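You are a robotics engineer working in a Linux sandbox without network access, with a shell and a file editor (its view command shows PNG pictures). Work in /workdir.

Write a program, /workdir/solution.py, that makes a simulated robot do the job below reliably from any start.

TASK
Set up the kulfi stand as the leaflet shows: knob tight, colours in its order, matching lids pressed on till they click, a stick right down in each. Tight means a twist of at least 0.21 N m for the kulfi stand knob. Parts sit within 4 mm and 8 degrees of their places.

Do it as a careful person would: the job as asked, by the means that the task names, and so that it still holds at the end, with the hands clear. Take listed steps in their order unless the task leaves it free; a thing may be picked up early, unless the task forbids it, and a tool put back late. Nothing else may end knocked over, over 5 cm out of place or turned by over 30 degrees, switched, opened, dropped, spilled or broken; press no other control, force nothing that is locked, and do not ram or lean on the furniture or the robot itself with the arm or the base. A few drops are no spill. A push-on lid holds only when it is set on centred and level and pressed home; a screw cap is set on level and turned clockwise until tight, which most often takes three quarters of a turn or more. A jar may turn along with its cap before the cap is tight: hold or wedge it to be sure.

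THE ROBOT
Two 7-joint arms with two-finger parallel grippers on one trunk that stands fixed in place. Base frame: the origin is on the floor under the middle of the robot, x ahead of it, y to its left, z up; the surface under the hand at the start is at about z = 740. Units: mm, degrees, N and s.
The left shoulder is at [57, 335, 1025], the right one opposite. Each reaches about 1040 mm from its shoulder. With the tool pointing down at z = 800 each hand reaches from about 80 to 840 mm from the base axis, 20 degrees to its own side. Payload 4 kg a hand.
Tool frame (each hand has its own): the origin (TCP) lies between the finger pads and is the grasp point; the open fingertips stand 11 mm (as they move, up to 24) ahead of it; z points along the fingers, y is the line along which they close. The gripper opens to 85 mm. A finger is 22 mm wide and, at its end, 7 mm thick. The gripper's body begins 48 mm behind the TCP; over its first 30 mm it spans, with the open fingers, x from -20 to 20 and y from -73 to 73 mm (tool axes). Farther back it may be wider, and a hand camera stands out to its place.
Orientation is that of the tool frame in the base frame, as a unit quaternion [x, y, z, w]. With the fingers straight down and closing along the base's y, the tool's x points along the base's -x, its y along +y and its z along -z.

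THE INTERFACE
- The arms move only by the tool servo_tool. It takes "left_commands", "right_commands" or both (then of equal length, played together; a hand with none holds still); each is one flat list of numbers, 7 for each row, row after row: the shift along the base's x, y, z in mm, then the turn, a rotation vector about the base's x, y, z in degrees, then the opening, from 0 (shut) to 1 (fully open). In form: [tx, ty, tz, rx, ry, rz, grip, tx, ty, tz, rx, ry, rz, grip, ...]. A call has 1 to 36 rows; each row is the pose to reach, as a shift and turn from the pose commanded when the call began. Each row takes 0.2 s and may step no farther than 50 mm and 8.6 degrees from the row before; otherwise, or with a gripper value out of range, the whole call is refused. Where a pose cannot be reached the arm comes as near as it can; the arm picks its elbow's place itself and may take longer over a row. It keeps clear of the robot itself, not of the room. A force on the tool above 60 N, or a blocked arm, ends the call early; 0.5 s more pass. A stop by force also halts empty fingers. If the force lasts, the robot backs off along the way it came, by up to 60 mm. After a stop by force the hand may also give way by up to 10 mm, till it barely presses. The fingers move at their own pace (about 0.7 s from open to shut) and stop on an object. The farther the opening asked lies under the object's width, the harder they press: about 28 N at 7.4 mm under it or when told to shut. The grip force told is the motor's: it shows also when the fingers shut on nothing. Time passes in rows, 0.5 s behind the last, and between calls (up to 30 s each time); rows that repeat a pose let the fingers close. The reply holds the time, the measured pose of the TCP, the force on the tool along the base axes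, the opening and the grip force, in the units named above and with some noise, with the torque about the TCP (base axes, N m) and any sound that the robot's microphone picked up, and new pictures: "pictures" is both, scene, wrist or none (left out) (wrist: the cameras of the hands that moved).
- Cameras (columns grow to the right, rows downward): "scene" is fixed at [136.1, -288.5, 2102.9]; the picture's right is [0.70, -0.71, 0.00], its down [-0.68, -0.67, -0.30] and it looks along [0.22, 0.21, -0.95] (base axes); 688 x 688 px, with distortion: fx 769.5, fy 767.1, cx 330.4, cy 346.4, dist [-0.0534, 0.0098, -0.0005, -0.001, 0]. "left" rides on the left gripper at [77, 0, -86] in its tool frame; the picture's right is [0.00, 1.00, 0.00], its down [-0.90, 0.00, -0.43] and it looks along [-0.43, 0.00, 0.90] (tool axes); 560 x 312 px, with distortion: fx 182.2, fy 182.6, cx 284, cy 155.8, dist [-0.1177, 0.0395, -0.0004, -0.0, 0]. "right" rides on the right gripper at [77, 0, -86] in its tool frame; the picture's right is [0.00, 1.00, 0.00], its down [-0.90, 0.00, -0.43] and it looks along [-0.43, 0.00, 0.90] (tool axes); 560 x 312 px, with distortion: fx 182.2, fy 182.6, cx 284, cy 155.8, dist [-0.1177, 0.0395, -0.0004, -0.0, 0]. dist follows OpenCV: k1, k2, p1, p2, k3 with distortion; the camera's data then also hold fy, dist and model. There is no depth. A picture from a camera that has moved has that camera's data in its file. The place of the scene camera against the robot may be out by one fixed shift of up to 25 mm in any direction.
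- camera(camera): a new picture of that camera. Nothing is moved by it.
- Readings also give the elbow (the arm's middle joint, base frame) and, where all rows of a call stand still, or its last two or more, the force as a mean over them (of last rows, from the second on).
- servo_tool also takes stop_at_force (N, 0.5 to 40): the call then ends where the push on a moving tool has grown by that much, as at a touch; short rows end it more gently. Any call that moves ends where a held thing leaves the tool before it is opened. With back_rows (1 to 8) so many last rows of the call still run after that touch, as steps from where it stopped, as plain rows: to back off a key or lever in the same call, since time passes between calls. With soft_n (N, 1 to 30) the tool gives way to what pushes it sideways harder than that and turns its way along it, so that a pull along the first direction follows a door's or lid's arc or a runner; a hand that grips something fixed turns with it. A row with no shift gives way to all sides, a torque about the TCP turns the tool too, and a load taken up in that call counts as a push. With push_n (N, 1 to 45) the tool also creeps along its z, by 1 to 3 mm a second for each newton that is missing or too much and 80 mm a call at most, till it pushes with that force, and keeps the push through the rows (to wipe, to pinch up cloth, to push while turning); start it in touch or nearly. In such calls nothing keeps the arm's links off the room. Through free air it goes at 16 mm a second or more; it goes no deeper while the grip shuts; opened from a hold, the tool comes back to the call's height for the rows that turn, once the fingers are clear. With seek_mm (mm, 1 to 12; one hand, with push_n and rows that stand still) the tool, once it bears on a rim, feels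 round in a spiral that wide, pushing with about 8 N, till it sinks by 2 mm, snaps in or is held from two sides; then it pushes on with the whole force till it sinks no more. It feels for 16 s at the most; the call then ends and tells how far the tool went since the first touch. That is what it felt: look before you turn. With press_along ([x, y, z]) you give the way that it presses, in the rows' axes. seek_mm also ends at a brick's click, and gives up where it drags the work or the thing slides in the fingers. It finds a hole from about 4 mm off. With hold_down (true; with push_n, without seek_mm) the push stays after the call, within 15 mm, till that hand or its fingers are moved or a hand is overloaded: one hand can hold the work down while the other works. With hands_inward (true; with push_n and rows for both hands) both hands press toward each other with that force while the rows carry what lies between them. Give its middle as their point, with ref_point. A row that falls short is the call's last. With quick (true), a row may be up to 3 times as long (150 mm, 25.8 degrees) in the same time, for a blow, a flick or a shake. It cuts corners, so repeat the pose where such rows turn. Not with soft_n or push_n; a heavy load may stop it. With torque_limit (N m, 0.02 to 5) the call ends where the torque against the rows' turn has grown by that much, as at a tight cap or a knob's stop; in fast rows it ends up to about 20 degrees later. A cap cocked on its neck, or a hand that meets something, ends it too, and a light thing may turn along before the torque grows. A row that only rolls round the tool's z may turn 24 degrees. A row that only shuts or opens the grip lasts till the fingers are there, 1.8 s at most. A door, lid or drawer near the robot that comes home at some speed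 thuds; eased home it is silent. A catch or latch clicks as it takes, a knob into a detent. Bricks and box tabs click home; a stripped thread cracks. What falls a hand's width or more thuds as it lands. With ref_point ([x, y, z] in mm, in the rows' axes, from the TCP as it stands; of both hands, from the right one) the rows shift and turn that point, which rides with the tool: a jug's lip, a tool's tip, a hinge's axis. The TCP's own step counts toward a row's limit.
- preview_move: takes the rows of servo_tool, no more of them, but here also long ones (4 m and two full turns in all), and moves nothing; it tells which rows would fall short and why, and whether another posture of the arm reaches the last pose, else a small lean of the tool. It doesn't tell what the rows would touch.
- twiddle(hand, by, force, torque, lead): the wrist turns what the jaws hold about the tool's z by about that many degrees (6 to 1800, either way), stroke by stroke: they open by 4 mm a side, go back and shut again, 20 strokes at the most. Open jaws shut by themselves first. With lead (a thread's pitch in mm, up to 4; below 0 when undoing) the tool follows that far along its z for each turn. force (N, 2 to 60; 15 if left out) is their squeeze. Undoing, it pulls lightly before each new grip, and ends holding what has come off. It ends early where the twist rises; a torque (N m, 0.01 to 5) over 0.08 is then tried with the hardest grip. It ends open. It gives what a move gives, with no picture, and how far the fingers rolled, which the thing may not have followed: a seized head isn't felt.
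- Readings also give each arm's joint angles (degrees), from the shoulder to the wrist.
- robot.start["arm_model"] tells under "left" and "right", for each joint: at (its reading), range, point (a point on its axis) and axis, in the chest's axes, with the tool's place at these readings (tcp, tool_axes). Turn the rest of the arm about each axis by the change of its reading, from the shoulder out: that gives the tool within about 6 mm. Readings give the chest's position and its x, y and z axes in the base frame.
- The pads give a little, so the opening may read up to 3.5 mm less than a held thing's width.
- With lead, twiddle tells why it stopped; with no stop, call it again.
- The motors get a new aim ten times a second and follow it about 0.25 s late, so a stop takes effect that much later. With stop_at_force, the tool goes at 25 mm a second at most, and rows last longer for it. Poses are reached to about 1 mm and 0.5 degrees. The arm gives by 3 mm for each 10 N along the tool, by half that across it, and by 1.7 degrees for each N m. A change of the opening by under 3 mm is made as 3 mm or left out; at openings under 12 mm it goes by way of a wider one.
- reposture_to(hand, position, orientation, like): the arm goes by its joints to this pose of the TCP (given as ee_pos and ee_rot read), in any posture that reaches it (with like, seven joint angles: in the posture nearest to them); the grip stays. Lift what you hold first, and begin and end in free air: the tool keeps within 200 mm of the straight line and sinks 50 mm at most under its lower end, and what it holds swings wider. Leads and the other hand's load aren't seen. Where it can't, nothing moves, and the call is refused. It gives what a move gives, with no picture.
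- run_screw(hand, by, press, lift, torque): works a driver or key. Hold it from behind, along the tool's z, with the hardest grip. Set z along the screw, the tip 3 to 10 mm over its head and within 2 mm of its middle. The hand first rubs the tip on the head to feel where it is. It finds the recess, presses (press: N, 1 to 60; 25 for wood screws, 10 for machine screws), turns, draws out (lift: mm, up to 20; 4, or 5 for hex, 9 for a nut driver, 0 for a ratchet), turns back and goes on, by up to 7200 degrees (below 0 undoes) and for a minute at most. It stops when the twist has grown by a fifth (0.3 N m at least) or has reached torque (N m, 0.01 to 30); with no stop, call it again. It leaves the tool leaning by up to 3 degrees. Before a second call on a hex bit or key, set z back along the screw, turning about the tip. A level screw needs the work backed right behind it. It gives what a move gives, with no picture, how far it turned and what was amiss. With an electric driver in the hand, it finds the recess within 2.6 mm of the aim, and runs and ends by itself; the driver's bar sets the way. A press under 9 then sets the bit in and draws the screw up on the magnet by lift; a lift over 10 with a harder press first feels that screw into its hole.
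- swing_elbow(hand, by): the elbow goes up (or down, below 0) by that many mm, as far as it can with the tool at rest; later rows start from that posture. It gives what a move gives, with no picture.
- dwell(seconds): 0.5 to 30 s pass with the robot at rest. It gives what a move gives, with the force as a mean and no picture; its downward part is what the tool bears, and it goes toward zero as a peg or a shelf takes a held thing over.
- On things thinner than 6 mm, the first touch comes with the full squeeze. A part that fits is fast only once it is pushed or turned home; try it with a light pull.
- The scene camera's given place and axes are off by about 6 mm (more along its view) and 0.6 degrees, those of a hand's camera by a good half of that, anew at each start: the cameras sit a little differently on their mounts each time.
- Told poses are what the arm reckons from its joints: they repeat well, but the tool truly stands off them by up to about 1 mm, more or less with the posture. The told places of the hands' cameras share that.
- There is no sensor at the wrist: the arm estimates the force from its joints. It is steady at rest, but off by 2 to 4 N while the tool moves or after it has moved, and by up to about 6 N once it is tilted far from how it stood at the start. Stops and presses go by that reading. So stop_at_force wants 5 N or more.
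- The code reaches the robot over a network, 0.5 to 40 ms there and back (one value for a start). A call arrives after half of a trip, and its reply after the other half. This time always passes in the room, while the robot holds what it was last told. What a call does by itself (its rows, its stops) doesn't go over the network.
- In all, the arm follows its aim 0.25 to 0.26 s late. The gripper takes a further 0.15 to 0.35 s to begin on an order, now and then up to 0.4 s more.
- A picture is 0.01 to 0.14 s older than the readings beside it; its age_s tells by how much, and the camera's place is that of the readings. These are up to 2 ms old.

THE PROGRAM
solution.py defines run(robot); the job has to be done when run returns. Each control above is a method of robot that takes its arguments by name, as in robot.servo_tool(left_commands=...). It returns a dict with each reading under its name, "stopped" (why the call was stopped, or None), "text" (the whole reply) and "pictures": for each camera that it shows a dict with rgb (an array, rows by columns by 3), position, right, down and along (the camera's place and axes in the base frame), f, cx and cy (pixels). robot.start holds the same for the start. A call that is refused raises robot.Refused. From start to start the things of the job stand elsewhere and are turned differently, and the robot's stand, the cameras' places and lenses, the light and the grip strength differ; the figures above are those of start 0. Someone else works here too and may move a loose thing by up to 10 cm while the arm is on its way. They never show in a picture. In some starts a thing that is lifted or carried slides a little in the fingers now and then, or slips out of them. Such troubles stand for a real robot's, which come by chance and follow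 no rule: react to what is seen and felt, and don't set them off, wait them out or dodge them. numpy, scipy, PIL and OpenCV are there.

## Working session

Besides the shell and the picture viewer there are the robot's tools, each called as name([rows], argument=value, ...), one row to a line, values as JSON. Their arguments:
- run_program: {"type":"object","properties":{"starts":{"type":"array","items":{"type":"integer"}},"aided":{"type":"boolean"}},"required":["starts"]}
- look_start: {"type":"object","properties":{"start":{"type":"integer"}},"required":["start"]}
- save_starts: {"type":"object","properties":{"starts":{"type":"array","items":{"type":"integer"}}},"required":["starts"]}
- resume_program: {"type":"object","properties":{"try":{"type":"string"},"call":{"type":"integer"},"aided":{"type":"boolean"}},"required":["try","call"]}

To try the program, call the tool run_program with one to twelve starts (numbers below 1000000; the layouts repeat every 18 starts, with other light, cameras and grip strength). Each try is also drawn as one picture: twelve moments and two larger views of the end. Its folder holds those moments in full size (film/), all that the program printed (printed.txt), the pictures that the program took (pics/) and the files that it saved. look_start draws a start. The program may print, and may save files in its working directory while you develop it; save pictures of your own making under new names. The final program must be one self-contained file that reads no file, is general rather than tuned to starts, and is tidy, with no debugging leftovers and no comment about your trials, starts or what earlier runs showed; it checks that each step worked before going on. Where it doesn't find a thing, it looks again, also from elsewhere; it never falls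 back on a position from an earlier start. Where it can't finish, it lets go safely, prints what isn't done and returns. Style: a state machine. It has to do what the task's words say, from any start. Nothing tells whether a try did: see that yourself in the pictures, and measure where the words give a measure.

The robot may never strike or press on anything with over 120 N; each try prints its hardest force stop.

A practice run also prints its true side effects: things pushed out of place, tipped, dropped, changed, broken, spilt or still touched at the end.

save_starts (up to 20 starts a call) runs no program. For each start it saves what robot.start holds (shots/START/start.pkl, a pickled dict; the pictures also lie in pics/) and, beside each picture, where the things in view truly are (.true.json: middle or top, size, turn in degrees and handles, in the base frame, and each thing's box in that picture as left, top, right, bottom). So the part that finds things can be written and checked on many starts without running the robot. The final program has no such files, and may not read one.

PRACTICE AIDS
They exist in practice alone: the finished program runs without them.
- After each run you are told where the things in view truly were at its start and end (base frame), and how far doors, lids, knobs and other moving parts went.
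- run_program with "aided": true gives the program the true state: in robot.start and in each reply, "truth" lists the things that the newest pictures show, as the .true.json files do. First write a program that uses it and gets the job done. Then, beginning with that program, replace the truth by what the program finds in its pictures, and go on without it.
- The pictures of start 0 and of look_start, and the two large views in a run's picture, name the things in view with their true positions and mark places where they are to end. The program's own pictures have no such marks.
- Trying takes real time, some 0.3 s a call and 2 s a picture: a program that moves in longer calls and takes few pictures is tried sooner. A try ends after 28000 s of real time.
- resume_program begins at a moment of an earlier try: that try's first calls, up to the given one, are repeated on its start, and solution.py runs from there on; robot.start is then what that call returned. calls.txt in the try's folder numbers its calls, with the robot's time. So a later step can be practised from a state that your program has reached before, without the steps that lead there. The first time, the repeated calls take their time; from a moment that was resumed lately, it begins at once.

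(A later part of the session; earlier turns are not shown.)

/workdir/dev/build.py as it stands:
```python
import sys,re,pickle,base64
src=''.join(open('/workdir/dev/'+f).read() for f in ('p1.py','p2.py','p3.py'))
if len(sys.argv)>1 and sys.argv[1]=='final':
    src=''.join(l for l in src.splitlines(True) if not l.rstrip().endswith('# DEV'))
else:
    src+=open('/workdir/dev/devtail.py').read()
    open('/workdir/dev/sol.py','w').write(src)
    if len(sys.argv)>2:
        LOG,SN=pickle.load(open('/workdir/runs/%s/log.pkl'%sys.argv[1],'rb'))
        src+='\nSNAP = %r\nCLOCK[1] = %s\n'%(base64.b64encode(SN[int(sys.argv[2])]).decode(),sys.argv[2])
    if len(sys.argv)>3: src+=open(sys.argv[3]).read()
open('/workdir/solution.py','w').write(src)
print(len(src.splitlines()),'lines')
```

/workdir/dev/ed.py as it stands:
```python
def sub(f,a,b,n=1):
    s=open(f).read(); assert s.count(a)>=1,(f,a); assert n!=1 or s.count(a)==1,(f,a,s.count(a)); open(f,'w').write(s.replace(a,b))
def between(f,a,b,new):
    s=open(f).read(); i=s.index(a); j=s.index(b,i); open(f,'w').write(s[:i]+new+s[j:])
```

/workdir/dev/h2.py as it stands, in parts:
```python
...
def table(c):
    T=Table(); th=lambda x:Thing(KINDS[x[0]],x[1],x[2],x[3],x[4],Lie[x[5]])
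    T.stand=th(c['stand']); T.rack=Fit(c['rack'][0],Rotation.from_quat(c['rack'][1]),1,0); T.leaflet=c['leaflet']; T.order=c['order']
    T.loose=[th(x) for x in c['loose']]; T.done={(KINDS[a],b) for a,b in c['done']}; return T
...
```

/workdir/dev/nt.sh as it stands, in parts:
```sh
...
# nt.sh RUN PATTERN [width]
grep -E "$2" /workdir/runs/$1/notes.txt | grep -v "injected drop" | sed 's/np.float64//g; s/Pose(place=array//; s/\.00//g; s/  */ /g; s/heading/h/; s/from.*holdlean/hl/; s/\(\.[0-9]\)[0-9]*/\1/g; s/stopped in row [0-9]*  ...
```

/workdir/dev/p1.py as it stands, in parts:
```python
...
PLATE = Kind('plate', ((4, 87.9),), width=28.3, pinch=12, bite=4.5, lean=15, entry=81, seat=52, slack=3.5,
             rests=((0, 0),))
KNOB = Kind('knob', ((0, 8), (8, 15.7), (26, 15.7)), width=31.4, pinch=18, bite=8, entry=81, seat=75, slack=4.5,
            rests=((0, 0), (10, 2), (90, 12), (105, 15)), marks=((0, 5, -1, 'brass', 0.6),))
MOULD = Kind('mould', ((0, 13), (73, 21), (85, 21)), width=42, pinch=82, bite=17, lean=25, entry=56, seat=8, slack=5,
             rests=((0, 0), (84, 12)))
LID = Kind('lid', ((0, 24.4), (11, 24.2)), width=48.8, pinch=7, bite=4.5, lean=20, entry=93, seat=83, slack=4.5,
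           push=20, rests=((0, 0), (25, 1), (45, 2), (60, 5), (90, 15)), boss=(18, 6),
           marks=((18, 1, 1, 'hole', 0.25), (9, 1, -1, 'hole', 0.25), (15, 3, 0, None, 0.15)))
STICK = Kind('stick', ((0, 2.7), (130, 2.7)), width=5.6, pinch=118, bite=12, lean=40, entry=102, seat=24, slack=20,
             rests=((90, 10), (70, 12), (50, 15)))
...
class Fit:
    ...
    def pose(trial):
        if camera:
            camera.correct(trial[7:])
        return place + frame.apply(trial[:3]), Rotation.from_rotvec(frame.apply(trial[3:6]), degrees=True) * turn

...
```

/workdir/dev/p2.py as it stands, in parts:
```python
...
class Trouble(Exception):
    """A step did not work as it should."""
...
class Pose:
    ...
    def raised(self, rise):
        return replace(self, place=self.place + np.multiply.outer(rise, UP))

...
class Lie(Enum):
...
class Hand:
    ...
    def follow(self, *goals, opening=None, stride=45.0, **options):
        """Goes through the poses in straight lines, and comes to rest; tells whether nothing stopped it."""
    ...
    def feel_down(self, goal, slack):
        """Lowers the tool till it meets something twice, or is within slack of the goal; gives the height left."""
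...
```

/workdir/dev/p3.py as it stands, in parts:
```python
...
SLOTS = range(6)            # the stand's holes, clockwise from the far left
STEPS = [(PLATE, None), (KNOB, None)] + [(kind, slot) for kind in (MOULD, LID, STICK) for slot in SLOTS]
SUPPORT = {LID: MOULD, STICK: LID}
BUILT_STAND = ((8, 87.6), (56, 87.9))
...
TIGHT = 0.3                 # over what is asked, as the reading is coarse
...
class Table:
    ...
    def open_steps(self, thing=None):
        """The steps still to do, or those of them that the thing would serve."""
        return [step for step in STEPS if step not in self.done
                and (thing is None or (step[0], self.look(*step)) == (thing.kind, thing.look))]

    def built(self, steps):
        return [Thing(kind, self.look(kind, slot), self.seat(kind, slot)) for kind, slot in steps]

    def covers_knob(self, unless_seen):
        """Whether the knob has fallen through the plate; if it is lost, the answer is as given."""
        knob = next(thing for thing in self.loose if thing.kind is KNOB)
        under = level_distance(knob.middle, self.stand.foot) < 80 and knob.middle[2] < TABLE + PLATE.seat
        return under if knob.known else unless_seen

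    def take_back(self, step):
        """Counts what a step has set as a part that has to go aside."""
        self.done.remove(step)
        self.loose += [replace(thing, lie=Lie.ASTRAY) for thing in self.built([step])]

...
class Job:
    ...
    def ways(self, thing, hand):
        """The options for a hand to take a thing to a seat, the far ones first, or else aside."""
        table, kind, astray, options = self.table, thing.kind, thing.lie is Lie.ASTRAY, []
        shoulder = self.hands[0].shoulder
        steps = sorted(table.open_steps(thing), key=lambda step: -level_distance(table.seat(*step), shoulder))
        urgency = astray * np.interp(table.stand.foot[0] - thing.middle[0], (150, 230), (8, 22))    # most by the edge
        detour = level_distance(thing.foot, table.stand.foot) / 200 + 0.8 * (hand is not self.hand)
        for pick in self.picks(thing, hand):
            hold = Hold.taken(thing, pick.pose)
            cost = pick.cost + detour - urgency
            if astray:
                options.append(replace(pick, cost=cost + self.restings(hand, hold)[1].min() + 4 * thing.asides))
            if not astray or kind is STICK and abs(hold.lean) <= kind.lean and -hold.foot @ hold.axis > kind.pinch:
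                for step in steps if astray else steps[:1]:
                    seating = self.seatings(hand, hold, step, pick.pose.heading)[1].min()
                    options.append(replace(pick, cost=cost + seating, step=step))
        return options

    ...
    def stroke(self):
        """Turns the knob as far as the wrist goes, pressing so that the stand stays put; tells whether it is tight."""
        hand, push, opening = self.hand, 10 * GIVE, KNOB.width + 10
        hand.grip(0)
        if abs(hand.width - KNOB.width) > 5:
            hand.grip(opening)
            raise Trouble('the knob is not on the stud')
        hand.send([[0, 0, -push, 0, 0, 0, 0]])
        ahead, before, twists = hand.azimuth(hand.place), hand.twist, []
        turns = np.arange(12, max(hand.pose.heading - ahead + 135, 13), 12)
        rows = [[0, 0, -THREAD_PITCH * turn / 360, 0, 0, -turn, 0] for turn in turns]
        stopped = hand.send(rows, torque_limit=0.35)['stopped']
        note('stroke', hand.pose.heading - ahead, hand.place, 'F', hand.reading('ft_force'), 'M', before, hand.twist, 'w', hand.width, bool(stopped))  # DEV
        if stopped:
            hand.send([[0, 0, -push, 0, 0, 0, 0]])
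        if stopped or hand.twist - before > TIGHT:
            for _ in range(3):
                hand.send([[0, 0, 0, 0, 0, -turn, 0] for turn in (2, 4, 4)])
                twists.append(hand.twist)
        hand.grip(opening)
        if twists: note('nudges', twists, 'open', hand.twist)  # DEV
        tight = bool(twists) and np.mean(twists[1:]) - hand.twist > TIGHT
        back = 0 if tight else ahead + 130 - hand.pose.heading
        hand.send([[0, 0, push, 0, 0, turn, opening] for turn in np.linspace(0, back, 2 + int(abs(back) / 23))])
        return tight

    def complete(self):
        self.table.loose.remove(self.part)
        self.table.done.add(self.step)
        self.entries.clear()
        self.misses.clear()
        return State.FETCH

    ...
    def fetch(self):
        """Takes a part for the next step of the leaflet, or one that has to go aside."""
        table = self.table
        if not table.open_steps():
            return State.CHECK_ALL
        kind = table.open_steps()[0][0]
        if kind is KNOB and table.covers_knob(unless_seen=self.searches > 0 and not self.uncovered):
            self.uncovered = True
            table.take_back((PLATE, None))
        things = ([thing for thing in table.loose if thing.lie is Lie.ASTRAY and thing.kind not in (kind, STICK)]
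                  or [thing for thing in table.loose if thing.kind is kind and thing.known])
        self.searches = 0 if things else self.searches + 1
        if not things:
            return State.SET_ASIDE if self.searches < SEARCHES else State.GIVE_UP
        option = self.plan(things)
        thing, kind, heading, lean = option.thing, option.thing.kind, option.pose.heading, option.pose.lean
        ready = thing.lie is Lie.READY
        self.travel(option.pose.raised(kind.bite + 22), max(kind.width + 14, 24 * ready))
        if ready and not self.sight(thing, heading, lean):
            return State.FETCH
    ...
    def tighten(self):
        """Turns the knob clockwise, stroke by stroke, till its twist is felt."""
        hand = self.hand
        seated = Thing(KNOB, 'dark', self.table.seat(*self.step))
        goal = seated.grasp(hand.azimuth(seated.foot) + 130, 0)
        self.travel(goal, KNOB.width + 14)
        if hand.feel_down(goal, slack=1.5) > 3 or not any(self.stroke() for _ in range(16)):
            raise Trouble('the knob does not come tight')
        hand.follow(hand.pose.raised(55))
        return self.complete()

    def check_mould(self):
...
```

View /tmp/chk031.png

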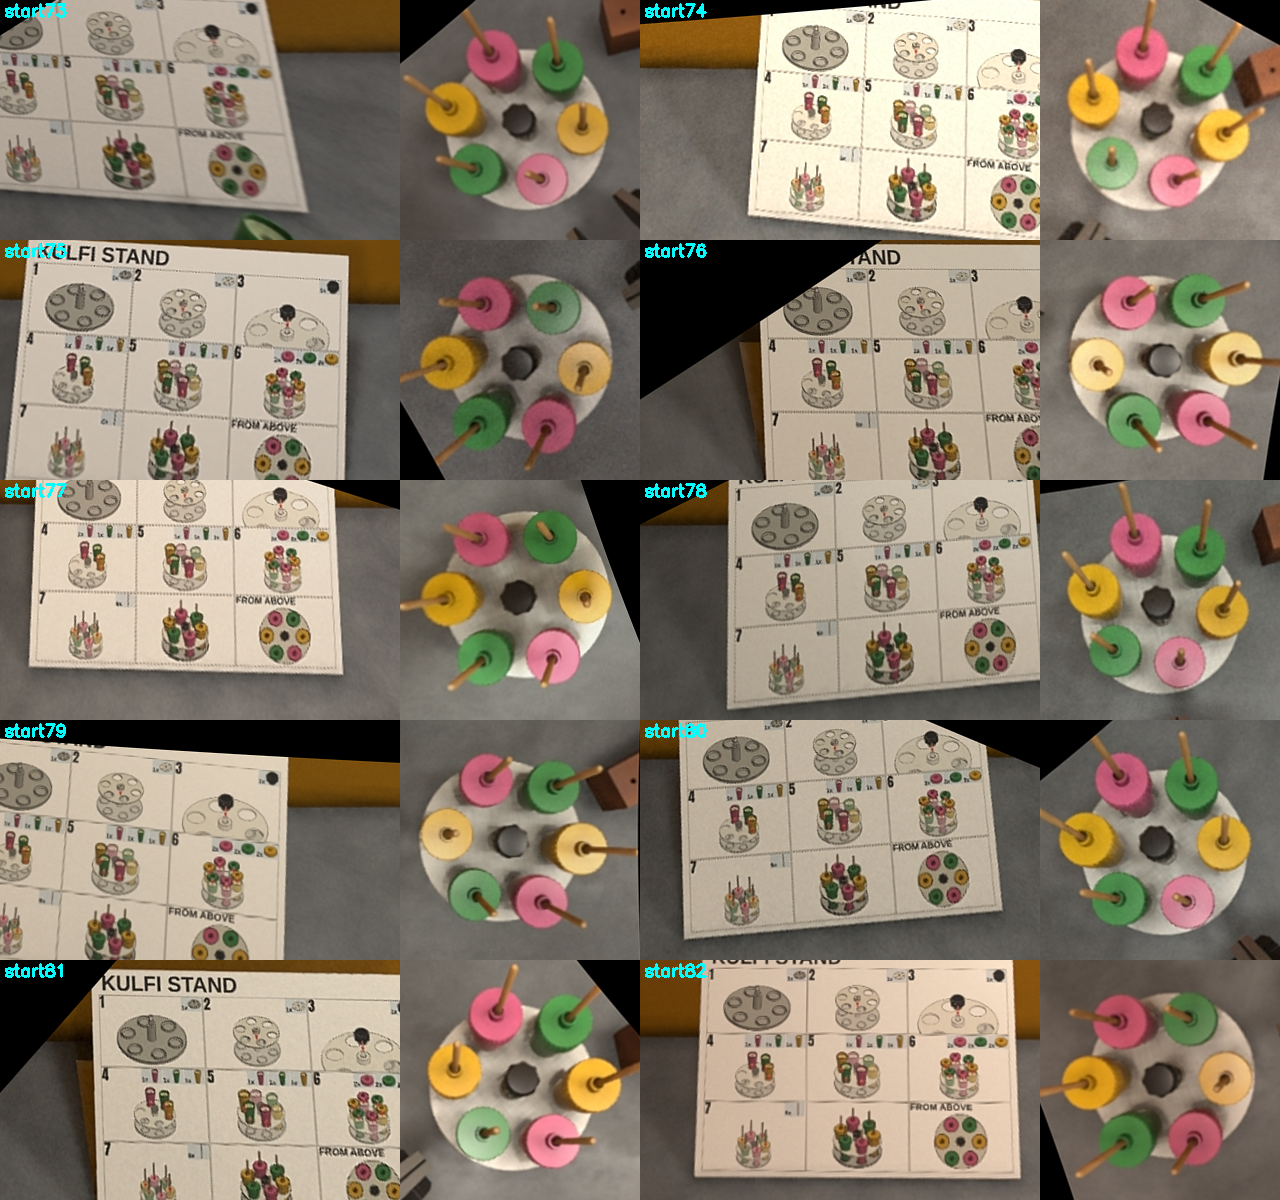

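```bash
cd /workdir/dev; mkdir -p old/v26; cp p1.py p2.py p3.py old/v26/; python - <<'E'
import cv2
im=cv2.imread('/tmp/chk031.png'); t=im[240+90:240+185,0:400]
cv2.imwrite('/tmp/l45.png',cv2.resize(t,None,fx=3,fy=3,interpolation=cv2.INTER_CUBIC))
E
cat > tidy3.py <<'E'
from ed import *
sub('p3.py','''STEPS = [(PLATE, None), (KNOB, None)] + [(kind, slot) for kind in (MOULD, LID, STICK) for slot in SLOTS]
''','''PANELS = [[(kind, slot) for slot in slots]      # the leaflet's pictures in their order, each with its steps
          for kind, slots in ((PLATE, [None]), (KNOB, [None]), (MOULD, SLOTS[:3]), (MOULD, SLOTS[3:]), (LID, SLOTS),
                              (STICK, SLOTS))]
STEPS = [step for panel in PANELS for step in panel]
''')
sub('p3.py','''    def built(self, steps):
''','''    def due_steps(self, thing):
        """The steps that the thing would serve in the first panel that is not done."""
        panel = next(panel for panel in PANELS if not self.done.issuperset(panel))
        return [step for step in self.open_steps(thing) if step in panel]

    def built(self, steps):
''')
sub('p3.py','''        steps = sorted(table.open_steps(thing), key=''','''        steps = sorted(table.due_steps(thing), key=''')
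sub('p3.py','''        things = ([thing for thing in table.loose if thing.lie is Lie.ASTRAY and thing.kind not in (kind, STICK)]
                  or [thing for thing in table.loose if thing.kind is kind and thing.known])
''','''        strays = [thing for thing in table.loose if thing.lie is Lie.ASTRAY]
        things = ([thing for thing in strays if thing.kind is not STICK and not table.due_steps(thing)]
                  or [thing for thing in table.loose if thing.known and table.due_steps(thing)])
''')
sub('p3.py','''        kind = table.open_steps()[0][0]
        if kind is KNOB and table.covers_knob(unless_seen=self.searches > 0 and not self.uncovered):
''','''        if table.open_steps()[0][0] is KNOB and table.covers_knob(unless_seen=self.searches > 0 and not self.uncovered):
''')
sub('p3.py','''pressing so that the stand stays put; tells whether it is tight."""''','''pressing so that the stand stays put; gives the twist it held."""''')
sub('p3.py','''        tight = bool(twists) and np.mean(twists[1:]) - hand.twist > TIGHT
        back = 0 if tight else ahead + 130 - hand.pose.heading
''','''        twist = np.mean(twists[1:]) - hand.twist if twists else 0.0
        back = 0 if twist > TIGHT else ahead + 130 - hand.pose.heading
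''')
sub('p3.py','''        return tight
''','''        return twist
''')
sub('p3.py','''        if hand.feel_down(goal, slack=1.5) > 3 or not any(self.stroke() for _ in range(16)):
            raise Trouble('the knob does not come tight')
        hand.follow(hand.pose.raised(55))
        return self.complete()
''','''        if hand.feel_down(goal, slack=1.5) > 3:
            raise Trouble('the fingers do not get round the knob')
        for _ in range(16):
            twist = self.stroke()
            if twist > TIGHT:
                print(f'the knob is tight at {twist:.2f} N m')
                hand.follow(hand.pose.raised(55))
                return self.complete()
        raise Trouble('the knob does not come tight')
''')
E
python tidy3.py; awk 'length>120 && !/# DEV$/ {print FILENAME":"FNR": "length}' p1.py p2.py p3.py; python build.py final; cd ..; python -c "
import solution as s
print([[(k.name,n) for k,n in p] for p in s.PANELS])"; grep -n "def fetch" -A 22 solution.py; cd dev; for r in ../runs/026_*; do grep -h nudges $r/notes.txt | sed 's/np.float64//g' | cut -c1-110; done
```

```text
1971 lines
[[('plate', None)], [('knob', None)], [('mould', 0), ('mould', 1), ('mould', 2)], [('mould', 3), ('mould', 4), ('mould', 5)], [('lid', 0), ('lid', 1), ('lid', 2), ('lid', 3), ('lid', 4), ('lid', 5)], [('stick', 0), ('stick', 1), ('stick', 2), ('stick', 3), ('stick', 4), ('stick', 5)]]
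1827:    def fetch(self):
1828-        """Takes a part for the next step of the leaflet, or one that has to go aside."""
1829-        table = self.table
1830-        if not table.open_steps():
1831-            return State.CHECK_ALL
1832-        if table.open_steps()[0][0] is KNOB and table.covers_knob(unless_seen=self.searches > 0 and not self.uncovered):
1833-            self.uncovered = True
1834-            table.take_back((PLATE, None))
1835-        strays = [thing for thing in table.loose if thing.lie is Lie.ASTRAY]
1836-        things = ([thing for thing in strays if thing.kind is not STICK and not table.due_steps(thing)]
1837-                  or [thing for thing in table.loose if thing.known and table.due_steps(thing)])
1838-        self.searches = 0 if things else self.searches + 1
1839-        if not things:
1840-            return State.SET_ASIDE if self.searches < SEARCHES else State.GIVE_UP
1841-        option = self.plan(things)
1842-        thing, kind, heading, lean = option.thing, option.thing.kind, option.pose.heading, option.pose.lean
1843-        ready = thing.lie is Lie.READY
1844-        self.travel(option.pose.raised(kind.bite + 22), max(kind.width + 14, 24 * ready))
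1845-        if ready and not self.sight(thing, heading, lean):
1846-            return State.FETCH
1847-        if not self.grasp(thing, thing.grasp(heading, lean) if ready else option.pose):
1848-            again = any(level_distance(pose.place, option.pose.place) < 20 for _, pose in self.misses)
1849-            self.misses.append((self.hand, option.pose))
 233.4 #117 nudges [0.62, 0.76, 0.77] open 0.14
 232.7 #117 nudges [0.46, 0.41, 0.28] open -0.10
 229.2 #117 nudges [0.4, 0.54, 0.42] open -0.12
 226.9 #117 nudges [0.3, 0.32, 0.05] open -0.12
 240.3 #117 nudges [0.56, 0.5, 0.32] open -0.11
 231.2 #117 nudges [0.38, 0.45, 0.37] open 0.02
 220.5 #112 nudges [0.04, 0.09, 0.21] open 0.19
 235.6 #121 nudges [0.62, 0.55, 0.5] open 0.02
 219.3 #114 nudges [0.07, 0.18, 0.2] open 0.19
 249.8 #128 nudges [0.32, 0.51, 0.55] open 0.05
 121.9 #77 nudges [0.0, 0.08, -0.05] open -0.05
 163.6 #96 nudges [0.01, 0.05, -0.01] open -0.01
 245.4 #130 nudges [0.36, 0.53, 0.57] open 0.11
 234.8 #118 nudges [0.49, 0.74, 0.37] open -0.04
```

View /tmp/l45.png

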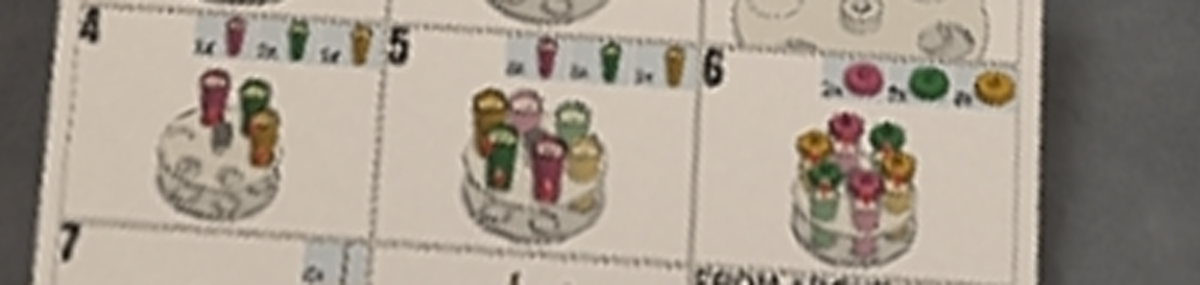

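```bash
cd /workdir/dev; cat > tidy4.py <<'E'
from ed import *
between('p3.py','''        if table.open_steps()[0][0] is KNOB and table.covers_knob''','''        self.searches = 0 if things''','''        kind = table.open_steps()[0][0]
        due = [thing for thing in table.loose if thing.known and table.due_steps(thing)]
        if kind is KNOB and table.covers_knob(unless_seen=self.searches > 0 and not self.uncovered):
            self.uncovered = True
            table.take_back((PLATE, None))
        strays = [thing for thing in table.loose if thing.lie is Lie.ASTRAY and thing.kind is not STICK]
        things = [thing for thing in strays if thing not in due] or due
''')
E
python tidy4.py; python build.py final; cd ..; python -c "import solution"; grep -n "def fetch" -A 20 solution.py; md5sum solution.py; cp solution.py dev/old/final_b.py
```

```text
1972 lines
1827:    def fetch(self):
1828-        """Takes a part for the next step of the leaflet, or one that has to go aside."""
1829-        table = self.table
1830-        if not table.open_steps():
1831-            return State.CHECK_ALL
1832-        kind = table.open_steps()[0][0]
1833-        due = [thing for thing in table.loose if thing.known and table.due_steps(thing)]
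1834-        if kind is KNOB and table.covers_knob(unless_seen=self.searches > 0 and not self.uncovered):
1835-            self.uncovered = True
1836-            table.take_back((PLATE, None))
1837-        strays = [thing for thing in table.loose if thing.lie is Lie.ASTRAY and thing.kind is not STICK]
1838-        things = [thing for thing in strays if thing not in due] or due
1839-        self.searches = 0 if things else self.searches + 1
1840-        if not things:
1841-            return State.SET_ASIDE if self.searches < SEARCHES else State.GIVE_UP
1842-        option = self.plan(things)
1843-        thing, kind, heading, lean = option.thing, option.thing.kind, option.pose.heading, option.pose.lean
1844-        ready = thing.lie is Lie.READY
1845-        self.travel(option.pose.raised(kind.bite + 22), max(kind.width + 14, 24 * ready))
1846-        if ready and not self.sight(thing, heading, lean):
1847-            return State.FETCH
cd0c992de43149b263070dca87391c64  solution.py
```

run_program(starts=[83,84,85,86,87,88,89,90,91,92])

```text
start 83: the program ran to its end; ended at 949 s after 625 calls; force stops 0; side effects: none; picture: runs/032_start83/film.png
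truly, at the start (base frame, mm): kulfi stand middle [570.0, 80.0, 780.0], turned -90.0 degrees; holed kulfi plate middle [679.0, 381.0, 748.0], turned -179.0 degrees; filled kulfi mould middle [411.0, 130.0, 782.0], turned 71.0 degrees; kulfi stick middle [669.0, -95.0, 813.0], turned -83.0 degrees; filled kulfi mould middle [514.0, 328.0, 782.0], turned -106.0 degrees; kulfi stick middle [675.0, -135.0, 813.0], turned -83.0 degrees; filled kulfi mould middle [378.0, 465.0, 782.0], turned 24.0 degrees; kulfi stick middle [678.0, -175.0, 813.0], turned -83.0 degrees; filled kulfi mould middle [443.0, 392.0, 782.0], turned -71.0 degrees; kulfi stick middle [685.0, -215.0, 813.0], turned -83.0 degrees; filled kulfi mould middle [328.0, 289.0, 782.0], turned -56.0 degrees; kulfi stick middle [689.0, -254.0, 813.0], turned -83.0 degrees; filled kulfi mould middle [528.0, 237.0, 782.0], turned -95.0 degrees; kulfi stick middle [692.0, -294.0, 813.0], turned -83.0 degrees; kulfi stand knob middle [413.0, 38.0, 753.0], turned 121.0 degrees; kulfi mould lid middle [396.0, -249.0, 749.0], turned -170.0 degrees
truly, at the end (base frame, mm): kulfi stand middle [569.0, 77.0, 780.0], turned -95.0 degrees; holed kulfi plate middle [569.0, 77.0, 800.0], turned -157.0 degrees; filled kulfi mould middle [562.0, 15.0, 791.0], turned 61.0 degrees; kulfi stick middle [625.0, 102.0, 829.0], turned -63.0 degrees; filled kulfi mould middle [619.0, 40.0, 790.0], turned -57.0 degrees; kulfi stick middle [576.0, 139.0, 829.0], turned -53.0 degrees; filled kulfi mould middle [513.0, 52.0, 791.0], turned -44.0 degrees; kulfi stick middle [619.0, 40.0, 829.0], turned -107.0 degrees; filled kulfi mould middle [576.0, 138.0, 790.0], turned -89.0 degrees; kulfi stick middle [520.0, 113.0, 829.0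], turned -85.0 degrees; filled kulfi mould middle [519.0, 113.0, 791.0], turned -53.0 degrees; kulfi stick middle [562.0, 15.0, 829.0], turned -84.0 degrees; filled kulfi mould middle [626.0, 102.0, 790.0], turned -91.0 degrees; kulfi stick middle [512.0, 52.0, 829.0], turned -82.0 degrees; kulfi stand knob middle [569.0, 77.0, 821.0], turned 128.0 degrees; kulfi mould lid middle [562.0, 15.0, 833.0], turned 170.0 degrees
PLACE: the knob does not go into its place
the knob is tight at 0.55 N m
the kulfi stand is set up

start 84: the program ran to its end; ended at 975 s after 640 calls; force stops 0; side effects: none; picture: runs/032_start84/film.png
truly, at the start (base frame, mm): kulfi stand middle [516.0, -40.0, 780.0], turned -95.0 degrees; holed kulfi plate middle [565.0, 188.0, 748.0], turned 22.0 degrees; filled kulfi mould middle [337.0, 41.0, 782.0], turned -45.0 degrees; kulfi stick middle [559.0, -284.0, 813.0], turned -59.0 degrees; filled kulfi mould middle [373.0, 145.0, 782.0], turned -32.0 degrees; kulfi stick middle [582.0, -318.0, 813.0], turned -59.0 degrees; filled kulfi mould middle [389.0, 248.0, 782.0], turned 122.0 degrees; kulfi stick middle [601.0, -352.0, 813.0], turned -59.0 degrees; filled kulfi mould middle [433.0, 360.0, 782.0], turned 129.0 degrees; kulfi stick middle [623.0, -386.0, 813.0], turned -59.0 degrees; filled kulfi mould middle [313.0, 287.0, 782.0], turned 167.0 degrees; kulfi stick middle [644.0, -420.0, 813.0], turned -59.0 degrees; filled kulfi mould middle [282.0, -48.0, 782.0], turned 145.0 degrees; kulfi stick middle [663.0, -455.0, 813.0], turned -59.0 degrees; kulfi stand knob middle [355.0, -24.0, 753.0], turned 94.0 degrees; kulfi mould lid middle [345.0, -407.0, 749.0], turned 173.0 degrees
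truly, at the end (base frame, mm): kulfi stand middle [519.0, -40.0, 780.0], turned -97.0 degrees; holed kulfi plate middle [519.0, -41.0, 800.0], turned 23.0 degrees; filled kulfi mould middle [511.0, -102.0, 790.0], turned -46.0 degrees; kulfi stick middle [576.0, -17.0, 829.0], turned -56.0 degrees; filled kulfi mould middle [569.0, -78.0, 790.0], turned -24.0 degrees; kulfi stick middle [526.0, 21.0, 829.0], turned -56.0 degrees; filled kulfi mould middle [462.0, -65.0, 790.0], turned 175.0 degrees; kulfi stick middle [568.0, -78.0, 829.0], turned -51.0 degrees; filled kulfi mould middle [526.0, 21.0, 790.0], turned 96.0 degrees; kulfi stick middle [468.0, -4.0, 829.0], turned -53.0 degrees; filled kulfi mould middle [469.0, -4.0, 791.0], turned -130.0 degrees; kulfi stick middle [511.0, -102.0, 829.0], turned -56.0 degrees; filled kulfi mould middle [576.0, -17.0, 790.0], turned -174.0 degrees; kulfi stick middle [463.0, -65.0, 829.0], turned -59.0 degrees; kulfi stand knob middle [519.0, -40.0, 821.0], turned 49.0 degrees; kulfi mould lid middle [511.0, -102.0, 833.0], turned 173.0 degrees
the knob is tight at 0.53 N m
FETCH: the mould slipped out of the fingers
PLACE: the mould slipped out of the fingers
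FETCH: the mould slipped out of the fingers
the kulfi stand is set up

start 85: the program ran to its end; ended at 805 s after 532 calls; force stops 0; side effects: none; picture: runs/032_start85/film.png
truly, at the start (base frame, mm): kulfi stand middle [513.0, -24.0, 780.0], turned -85.0 degrees; holed kulfi plate middle [584.0, 240.0, 748.0], turned 150.0 degrees; filled kulfi mould middle [343.0, 129.0, 782.0], turned -165.0 degrees; kulfi stick middle [636.0, -231.0, 813.0], turned -121.0 degrees; filled kulfi mould middle [666.0, 60.0, 782.0], turned -131.0 degrees; kulfi stick middle [617.0, -267.0, 813.0], turned -121.0 degrees; filled kulfi mould middle [337.0, 49.0, 782.0], turned 13.0 degrees; kulfi stick middle [595.0, -300.0, 813.0], turned -121.0 degrees; filled kulfi mould middle [364.0, 291.0, 782.0], turned -81.0 degrees; kulfi stick middle [575.0, -335.0, 813.0], turned -121.0 degrees; filled kulfi mould middle [418.0, 164.0, 782.0], turned 53.0 degrees; kulfi stick middle [554.0, -369.0, 813.0], turned -121.0 degrees; filled kulfi mould middle [496.0, 404.0, 782.0], turned 96.0 degrees; kulfi stick middle [532.0, -402.0, 813.0], turned -121.0 degrees; kulfi stand knob middle [375.0, -125.0, 753.0], turned -109.0 degrees; kulfi mould lid middle [450.0, -411.0, 749.0], turned -115.0 degrees
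truly, at the end (base frame, mm): kulfi stand middle [517.0, -28.0, 780.0], turned -93.0 degrees; holed kulfi plate middle [517.0, -28.0, 800.0], turned 147.0 degrees; filled kulfi mould middle [513.0, -91.0, 790.0], turned -166.0 degrees; kulfi stick middle [574.0, 0.0, 829.0], turned -118.0 degrees; filled kulfi mould middle [465.0, 5.0, 790.0], turned -133.0 degrees; kulfi stick middle [520.0, 33.0, 829.0], turned -122.0 degrees; filled kulfi mould middle [573.0, 0.0, 790.0], turned 39.0 degrees; kulfi stick middle [569.0, -61.0, 829.0], turned -121.0 degrees; filled kulfi mould middle [520.0, 34.0, 790.0], turned -74.0 degrees; kulfi stick middle [465.0, 5.0, 829.0], turned -122.0 degrees; filled kulfi mould middle [570.0, -62.0, 790.0], turned 84.0 degrees; kulfi stick middle [513.0, -91.0, 829.0], turned -121.0 degrees; filled kulfi mould middle [462.0, -57.0, 790.0], turned 25.0 degrees; kulfi stick middle [462.0, -57.0, 829.0], turned -120.0 degrees; kulfi stand knob middle [517.0, -28.0, 821.0], turned -145.0 degrees; kulfi mould lid middle [513.0, -91.0, 833.0], turned -82.0 degrees
the knob is tight at 0.33 N m
the kulfi stand is set up

start 86: the program ran to its end; ended at 803 s after 537 calls; force stops 0; side effects: none; picture: runs/032_start86/film.png
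truly, at the start (base frame, mm): kulfi stand middle [607.0, 42.0, 780.0], turned -86.0 degrees; holed kulfi plate middle [669.0, 316.0, 748.0], turned -16.0 degrees; filled kulfi mould middle [418.0, 128.0, 782.0], turned -128.0 degrees; kulfi stick middle [738.0, -142.0, 813.0], turned -105.0 degrees; filled kulfi mould middle [433.0, 211.0, 782.0], turned -66.0 degrees; kulfi stick middle [729.0, -181.0, 813.0], turned -105.0 degrees; filled kulfi mould middle [477.0, 372.0, 782.0], turned -85.0 degrees; kulfi stick middle [718.0, -219.0, 813.0], turned -105.0 degrees; filled kulfi mould middle [392.0, 377.0, 782.0], turned -113.0 degrees; kulfi stick middle [709.0, -259.0, 813.0], turned -105.0 degrees; filled kulfi mould middle [476.0, 296.0, 782.0], turned -21.0 degrees; kulfi stick middle [699.0, -297.0, 813.0], turned -105.0 degrees; filled kulfi mould middle [368.0, 220.0, 782.0], turned 95.0 degrees; kulfi stick middle [687.0, -335.0, 813.0], turned -105.0 degrees; kulfi stand knob middle [457.0, -29.0, 753.0], turned 38.0 degrees; kulfi mould lid middle [419.0, -272.0, 749.0], turned -52.0 degrees
truly, at the end (base frame, mm): kulfi stand middle [610.0, 41.0, 780.0], turned -88.0 degrees; holed kulfi plate middle [611.0, 40.0, 800.0], turned -28.0 degrees; filled kulfi mould middle [614.0, -21.0, 790.0], turned -137.0 degrees; kulfi stick middle [662.0, 73.0, 829.0], turned -66.0 degrees; filled kulfi mould middle [665.0, 12.0, 790.0], turned -54.0 degrees; kulfi stick middle [608.0, 102.0, 829.0], turned -65.0 degrees; filled kulfi mould middle [662.0, 74.0, 790.0], turned -115.0 degrees; kulfi stick middle [666.0, 12.0, 829.0], turned -74.0 degrees; filled kulfi mould middle [608.0, 102.0, 790.0], turned -122.0 degrees; kulfi stick middle [556.0, 69.0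, 829.0], turned -96.0 degrees; filled kulfi mould middle [556.0, 69.0, 790.0], turned -20.0 degrees; kulfi stick middle [614.0, -21.0, 829.0], turned -107.0 degrees; filled kulfi mould middle [558.0, 8.0, 790.0], turned 51.0 degrees; kulfi stick middle [557.0, 8.0, 829.0], turned -105.0 degrees; kulfi stand knob middle [610.0, 41.0, 821.0], turned 7.0 degrees; kulfi mould lid middle [614.0, -21.0, 833.0], turned 37.0 degrees
the knob is tight at 0.53 N m
the kulfi stand is set up

start 87: the program ran to its end; ended at 772 s after 528 calls; force stops 0; side effects: none; picture: runs/032_start87/film.png
truly, at the start (base frame, mm): kulfi stand middle [508.0, -21.0, 780.0], turned -88.0 degrees; holed kulfi plate middle [586.0, 237.0, 748.0], turned -63.0 degrees; filled kulfi mould middle [336.0, 132.0, 782.0], turned 145.0 degrees; kulfi stick middle [692.0, -197.0, 813.0], turned -113.0 degrees; filled kulfi mould middle [645.0, -25.0, 782.0], turned -51.0 degrees; kulfi stick middle [678.0, -235.0, 813.0], turned -113.0 degrees; filled kulfi mould middle [346.0, 44.0, 782.0], turned 38.0 degrees; kulfi stick middle [661.0, -270.0, 813.0], turned -113.0 degrees; filled kulfi mould middle [419.0, 298.0, 782.0], turned -92.0 degrees; kulfi stick middle [647.0, -308.0, 813.0], turned -113.0 degrees; filled kulfi mould middle [367.0, 377.0, 782.0], turned 19.0 degrees; kulfi stick middle [632.0, -345.0, 813.0], turned -113.0 degrees; filled kulfi mould middle [360.0, 233.0, 782.0], turned 178.0 degrees; kulfi stick middle [615.0, -381.0, 813.0], turned -113.0 degrees; kulfi stand knob middle [348.0, -44.0, 753.0], turned -109.0 degrees; kulfi mould lid middle [390.0, -408.0, 749.0], turned -168.0 degrees
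truly, at the end (base frame, mm): kulfi stand middle [511.0, -22.0, 780.0], turned -91.0 degrees; holed kulfi plate middle [511.0, -22.0, 800.0], turned -91.0 degrees; filled kulfi mould middle [510.0, -84.0, 790.0], turned 139.0 degrees; kulfi stick middle [510.0, -85.0, 829.0], turned -112.0 degrees; filled kulfi mould middle [564.0, -54.0, 790.0], turned -20.0 degrees; kulfi stick middle [564.0, 8.0, 829.0], turned -105.0 degrees; filled kulfi mould middle [564.0, 8.0, 790.0], turned 68.0 degrees; kulfi stick middle [511.0, 40.0, 829.0], turned -113.0 degrees; filled kulfi mould middle [511.0, 41.0, 790.0], turned -123.0 degrees; kulfi stick middle [563.0, -54.0, 829.0], turned -113.0 degrees; filled kulfi mould middle [457.0, 9.0, 790.0], turned 71.0 degrees; kulfi stick middle [456.0, 9.0, 829.0], turned -113.0 degrees; filled kulfi mould middle [456.0, -52.0, 790.0], turned 179.0 degrees; kulfi stick middle [457.0, -53.0, 829.0], turned -111.0 degrees; kulfi stand knob middle [511.0, -22.0, 821.0], turned -142.0 degrees; kulfi mould lid middle [510.0, -84.0, 833.0], turned -167.0 degrees
the knob is tight at 0.44 N m
the kulfi stand is set up

start 88: the program ran to its end; ended at 958 s after 624 calls; force stops 0; side effects: none; picture: runs/032_start88/film.png
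truly, at the start (base frame, mm): kulfi stand middle [540.0, -13.0, 780.0], turned -101.0 degrees; holed kulfi plate middle [618.0, 217.0, 748.0], turned 180.0 degrees; filled kulfi mould middle [344.0, 108.0, 782.0], turned 15.0 degrees; kulfi stick middle [628.0, -205.0, 813.0], turned -102.0 degrees; filled kulfi mould middle [373.0, 38.0, 782.0], turned 47.0 degrees; kulfi stick middle [622.0, -245.0, 813.0], turned -102.0 degrees; filled kulfi mould middle [345.0, 214.0, 782.0], turned -133.0 degrees; kulfi stick middle [612.0, -284.0, 813.0], turned -102.0 degrees; filled kulfi mould middle [467.0, 275.0, 782.0], turned -168.0 degrees; kulfi stick middle [605.0, -324.0, 813.0], turned -102.0 degrees; filled kulfi mould middle [453.0, 175.0, 782.0], turned 42.0 degrees; kulfi stick middle [597.0, -363.0, 813.0], turned -102.0 degrees; filled kulfi mould middle [377.0, 342.0, 782.0], turned 73.0 degrees; kulfi stick middle [587.0, -401.0, 813.0], turned -102.0 degrees; kulfi stand knob middle [296.0, 22.0, 753.0], turned -160.0 degrees; kulfi mould lid middle [370.0, -277.0, 749.0], turned -177.0 degrees
truly, at the end (base frame, mm): kulfi stand middle [534.0, -8.0, 780.0], turned -95.0 degrees; holed kulfi plate middle [534.0, -8.0, 800.0], turned -155.0 degrees; filled kulfi mould middle [528.0, -71.0, 790.0], turned 38.0 degrees; kulfi stick middle [590.0, 18.0, 829.0], turned -105.0 degrees; filled kulfi mould middle [584.0, -44.0, 790.0], turned 59.0 degrees; kulfi stick middle [539.0, 53.0, 829.0], turned -97.0 degrees; filled kulfi mould middle [590.0, 18.0, 790.0], turned -173.0 degrees; kulfi stick middle [583.0, -44.0, 829.0], turned -105.0 degrees; filled kulfi mould middle [539.0, 54.0, 790.0], turned -159.0 degrees; kulfi stick middle [482.0, 27.0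, 829.0], turned -102.0 degrees; filled kulfi mould middle [483.0, 28.0, 790.0], turned 46.0 degrees; kulfi stick middle [527.0, -71.0, 829.0], turned -102.0 degrees; filled kulfi mould middle [478.0, -34.0, 790.0], turned 31.0 degrees; kulfi stick middle [478.0, -33.0, 829.0], turned -102.0 degrees; kulfi stand knob middle [534.0, -8.0, 821.0], turned 172.0 degrees; kulfi mould lid middle [528.0, -71.0, 833.0], turned 163.0 degrees
PLACE: the knob does not go into its place
the knob is tight at 0.41 N m
the kulfi stand is set up

start 89: the program ran to its end; ended at 1353 s after 713 calls; force stops 0; side effects: none; picture: runs/032_start89/film.png
truly, at the start (base frame, mm): kulfi stand middle [607.0, 52.0, 780.0], turned -83.0 degrees; holed kulfi plate middle [704.0, 328.0, 748.0], turned -36.0 degrees; filled kulfi mould middle [425.0, 195.0, 782.0], turned 9.0 degrees; kulfi stick middle [684.0, -118.0, 813.0], turned -87.0 degrees; filled kulfi mould middle [489.0, 413.0, 782.0], turned -58.0 degrees; kulfi stick middle [688.0, -158.0, 813.0], turned -87.0 degrees; filled kulfi mould middle [404.0, 337.0, 782.0], turned -61.0 degrees; kulfi stick middle [689.0, -197.0, 813.0], turned -87.0 degrees; filled kulfi mould middle [499.0, 336.0, 782.0], turned -102.0 degrees; kulfi stick middle [693.0, -238.0, 813.0], turned -87.0 degrees; filled kulfi mould middle [433.0, 265.0, 782.0], turned 17.0 degrees; kulfi stick middle [695.0, -278.0, 813.0], turned -87.0 degrees; filled kulfi mould middle [510.0, 194.0, 782.0], turned 126.0 degrees; kulfi stick middle [696.0, -317.0, 813.0], turned -87.0 degrees; kulfi stand knob middle [446.0, 107.0, 753.0], turned 147.0 degrees; kulfi mould lid middle [433.0, -293.0, 749.0], turned -115.0 degrees
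truly, at the end (base frame, mm): kulfi stand middle [609.0, 50.0, 780.0], turned -85.0 degrees; holed kulfi plate middle [609.0, 50.0, 800.0], turned -25.0 degrees; filled kulfi mould middle [614.0, -12.0, 791.0], turned 9.0 degrees; kulfi stick middle [684.0, -118.0, 813.0], turned -87.0 degrees; filled kulfi mould middle [465.0, 433.0, 782.0], turned -30.0 degrees; kulfi stick middle [688.0, -158.0, 813.0], turned -87.0 degrees; filled kulfi mould middle [403.0, 338.0, 782.0], turned -61.0 degrees; kulfi stick middle [689.0, -197.0, 813.0], turned -87.0 degrees; filled kulfi mould middle [722.0, 367.0, 782.0], turned -77.0 degrees; kulfi stick middle [693.0, -238.0, 813.0], turned -87.0 degrees; filled kulfi mould middle [438.0, 287.0, 757.0], turned -156.0 degrees; kulfi stick middle [695.0, -278.0, 813.0], turned -87.0 degrees; filled kulfi mould middle [660.0, 85.0, 790.0], turned 136.0 degrees; kulfi stick middle [696.0, -317.0, 813.0], turned -87.0 degrees; kulfi stand knob middle [609.0, 50.0, 821.0], turned 116.0 degrees; kulfi mould lid middle [433.0, -293.0, 749.0], turned -115.0 degrees
the knob is tight at 0.51 N m
FETCH: the mould slipped out of the fingers
FETCH: the mould could not be taken
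FETCH: the mould could not be taken
FETCH: the mould could not be taken
FETCH: the mould could not be taken
FETCH: the mould could not be taken
FETCH: the mould could not be taken
FETCH: the mould could not be taken
FETCH: the mould could not be taken
FETCH: the mould could not be taken
FETCH: the mould could not be taken
not done: mould 2, mould 4, mould 5, mould 6, lid 1, lid 2, lid 3, lid 4, lid 5, lid 6, stick 1, stick 2, stick 3, stick 4, stick 5, stick 6

start 90: the program ran to its end; ended at 1323 s after 849 calls; force stops 0; side effects: none; picture: runs/032_start90/film.png
truly, at the start (base frame, mm): kulfi stand middle [540.0, -43.0, 780.0], turned -93.0 degrees; holed kulfi plate middle [541.0, 195.0, 748.0], turned -96.0 degrees; filled kulfi mould middle [353.0, 32.0, 782.0], turned 2.0 degrees; kulfi stick middle [679.0, -265.0, 813.0], turned -118.0 degrees; filled kulfi mould middle [452.0, 352.0, 782.0], turned 150.0 degrees; kulfi stick middle [662.0, -302.0, 813.0], turned -118.0 degrees; filled kulfi mould middle [279.0, 263.0, 782.0], turned 107.0 degrees; kulfi stick middle [642.0, -336.0, 813.0], turned -118.0 degrees; filled kulfi mould middle [352.0, 270.0, 782.0], turned 136.0 degrees; kulfi stick middle [624.0, -373.0, 813.0], turned -118.0 degrees; filled kulfi mould middle [320.0, 168.0, 782.0], turned 44.0 degrees; kulfi stick middle [605.0, -408.0, 813.0], turned -118.0 degrees; filled kulfi mould middle [395.0, 139.0, 782.0], turned 69.0 degrees; kulfi stick middle [585.0, -442.0, 813.0], turned -118.0 degrees; kulfi stand knob middle [391.0, -119.0, 753.0], turned -119.0 degrees; kulfi mould lid middle [343.0, -427.0, 749.0], turned -40.0 degrees
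truly, at the end (base frame, mm): kulfi stand middle [542.0, -45.0, 780.0], turned -95.0 degrees; holed kulfi plate middle [542.0, -44.0, 800.0], turned -95.0 degrees; filled kulfi mould middle [536.0, -106.0, 790.0], turned 3.0 degrees; kulfi stick middle [598.0, -19.0, 829.0], turned -116.0 degrees; filled kulfi mould middle [492.0, -9.0, 790.0], turned 148.0 degrees; kulfi stick middle [548.0, 17.0, 829.0], turned -115.0 degrees; filled kulfi mould middle [486.0, -71.0, 790.0], turned 47.0 degrees; kulfi stick middle [594.0, -80.0, 829.0], turned -120.0 degrees; filled kulfi mould middle [548.0, 18.0, 790.0], turned 133.0 degrees; kulfi stick middle [491.0, -9.0, 829.0], turned -120.0 degrees; filled kulfi mould middle [593.0, -80.0, 790.0], turned -8.0 degrees; kulfi stick middle [536.0, -106.0, 829.0], turned -119.0 degrees; filled kulfi mould middle [598.0, -19.0, 790.0], turned 59.0 degrees; kulfi stick middle [486.0, -71.0, 829.0], turned -118.0 degrees; kulfi stand knob middle [542.0, -44.0, 821.0], turned 119.0 degrees; kulfi mould lid middle [536.0, -106.0, 833.0], turned -25.0 degrees
FETCH: the knob slipped out of the fingers
a knob is not in sight
a knob is not in sight
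the knob is tight at 0.45 N m
the kulfi stand is set up

start 91: the program ran to its end; ended at 1767 s after 1092 calls; force stops 0; side effects: none; picture: runs/032_start91/film.png
truly, at the start (base frame, mm): kulfi stand middle [576.0, 39.0, 780.0], turned -95.0 degrees; holed kulfi plate middle [674.0, 365.0, 748.0], turned 9.0 degrees; filled kulfi mould middle [487.0, 317.0, 782.0], turned -163.0 degrees; kulfi stick middle [720.0, -71.0, 813.0], turned -76.0 degrees; filled kulfi mould middle [779.0, 57.0, 782.0], turned -166.0 degrees; kulfi stick middle [732.0, -110.0, 813.0], turned -76.0 degrees; filled kulfi mould middle [420.0, 312.0, 782.0], turned -169.0 degrees; kulfi stick middle [740.0, -149.0, 813.0], turned -76.0 degrees; filled kulfi mould middle [440.0, 404.0, 782.0], turned -18.0 degrees; kulfi stick middle [752.0, -187.0, 813.0], turned -76.0 degrees; filled kulfi mould middle [521.0, 201.0, 782.0], turned -128.0 degrees; kulfi stick middle [761.0, -226.0, 813.0], turned -76.0 degrees; filled kulfi mould middle [434.0, 164.0, 782.0], turned -3.0 degrees; kulfi stick middle [770.0, -265.0, 813.0], turned -76.0 degrees; kulfi stand knob middle [408.0, -47.0, 753.0], turned -126.0 degrees; kulfi mould lid middle [448.0, -268.0, 749.0], turned -164.0 degrees
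truly, at the end (base frame, mm): kulfi stand middle [578.0, 36.0, 780.0], turned -95.0 degrees; holed kulfi plate middle [577.0, 36.0, 800.0], turned 25.0 degrees; filled kulfi mould middle [572.0, -26.0, 790.0], turned -172.0 degrees; kulfi stick middle [633.0, 61.0, 829.0], turned -76.0 degrees; filled kulfi mould middle [526.0, 71.0, 790.0], turned -87.0 degrees; kulfi stick middle [582.0, 97.0, 829.0], turned -77.0 degrees; filled kulfi mould middle [521.0, 10.0, 790.0], turned -167.0 degrees; kulfi stick middle [628.0, 0.0, 829.0], turned -77.0 degrees; filled kulfi mould middle [582.0, 98.0, 790.0], turned -72.0 degrees; kulfi stick middle [526.0, 71.0, 829.0], turned -75.0 degrees; filled kulfi mould middle [628.0, 0.0, 790.0], turned -149.0 degrees; kulfi stick middle [572.0, -26.0, 829.0], turned -75.0 degrees; filled kulfi mould middle [633.0, 62.0, 790.0], turned -6.0 degrees; kulfi stick middle [520.0, 10.0, 829.0], turned -76.0 degrees; kulfi stand knob middle [578.0, 36.0, 821.0], turned -153.0 degrees; kulfi mould lid middle [572.0, -26.0, 833.0], turned -145.0 degrees
the knob is tight at 0.49 N m
PLACE: the lid slipped out of the fingers
the kulfi stand is set up

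start 92: the program ran to its end; ended at 800 s after 536 calls; force stops 0; side effects: none; picture: runs/032_start92/film.png
truly, at the start (base frame, mm): kulfi stand middle [603.0, -18.0, 780.0], turned -90.0 degrees; holed kulfi plate middle [718.0, 204.0, 748.0], turned 176.0 degrees; filled kulfi mould middle [414.0, 174.0, 782.0], turned -176.0 degrees; kulfi stick middle [681.0, -160.0, 813.0], turned -72.0 degrees; filled kulfi mould middle [533.0, 205.0, 782.0], turned -89.0 degrees; kulfi stick middle [696.0, -198.0, 813.0], turned -72.0 degrees; filled kulfi mould middle [491.0, 385.0, 782.0], turned -24.0 degrees; kulfi stick middle [706.0, -236.0, 813.0], turned -72.0 degrees; filled kulfi mould middle [464.0, 72.0, 782.0], turned 143.0 degrees; kulfi stick middle [720.0, -274.0, 813.0], turned -72.0 degrees; filled kulfi mould middle [418.0, -80.0, 782.0], turned 93.0 degrees; kulfi stick middle [733.0, -312.0, 813.0], turned -72.0 degrees; filled kulfi mould middle [387.0, -215.0, 782.0], turned -147.0 degrees; kulfi stick middle [743.0, -350.0, 813.0], turned -72.0 degrees; kulfi stand knob middle [475.0, -99.0, 753.0], turned -80.0 degrees; kulfi mould lid middle [450.0, -313.0, 749.0], turned -73.0 degrees
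truly, at the end (base frame, mm): kulfi stand middle [605.0, -18.0, 780.0], turned -98.0 degrees; holed kulfi plate middle [605.0, -18.0, 800.0], turned 143.0 degrees; filled kulfi mould middle [613.0, 44.0, 790.0], turned -166.0 degrees; kulfi stick middle [663.0, 7.0, 829.0], turned -62.0 degrees; filled kulfi mould middle [556.0, 19.0, 790.0], turned -88.0 degrees; kulfi stick middle [613.0, 44.0, 829.0], turned -67.0 degrees; filled kulfi mould middle [548.0, -42.0, 790.0], turned -105.0 degrees; kulfi stick middle [654.0, -56.0, 829.0], turned -49.0 degrees; filled kulfi mould middle [597.0, -80.0, 790.0], turned 140.0 degrees; kulfi stick middle [555.0, 19.0, 829.0], turned -66.0 degrees; filled kulfi mould middle [655.0, -56.0, 790.0], turned 92.0 degrees; kulfi stick middle [597.0, -80.0, 829.0], turned -67.0 degrees; filled kulfi mould middle [663.0, 6.0, 790.0], turned 173.0 degrees; kulfi stick middle [548.0, -42.0, 829.0], turned -72.0 degrees; kulfi stand knob middle [605.0, -18.0, 821.0], turned -117.0 degrees; kulfi mould lid middle [613.0, 44.0, 833.0], turned 0.0 degrees
the knob is tight at 0.36 N m
the kulfi stand is set up
```

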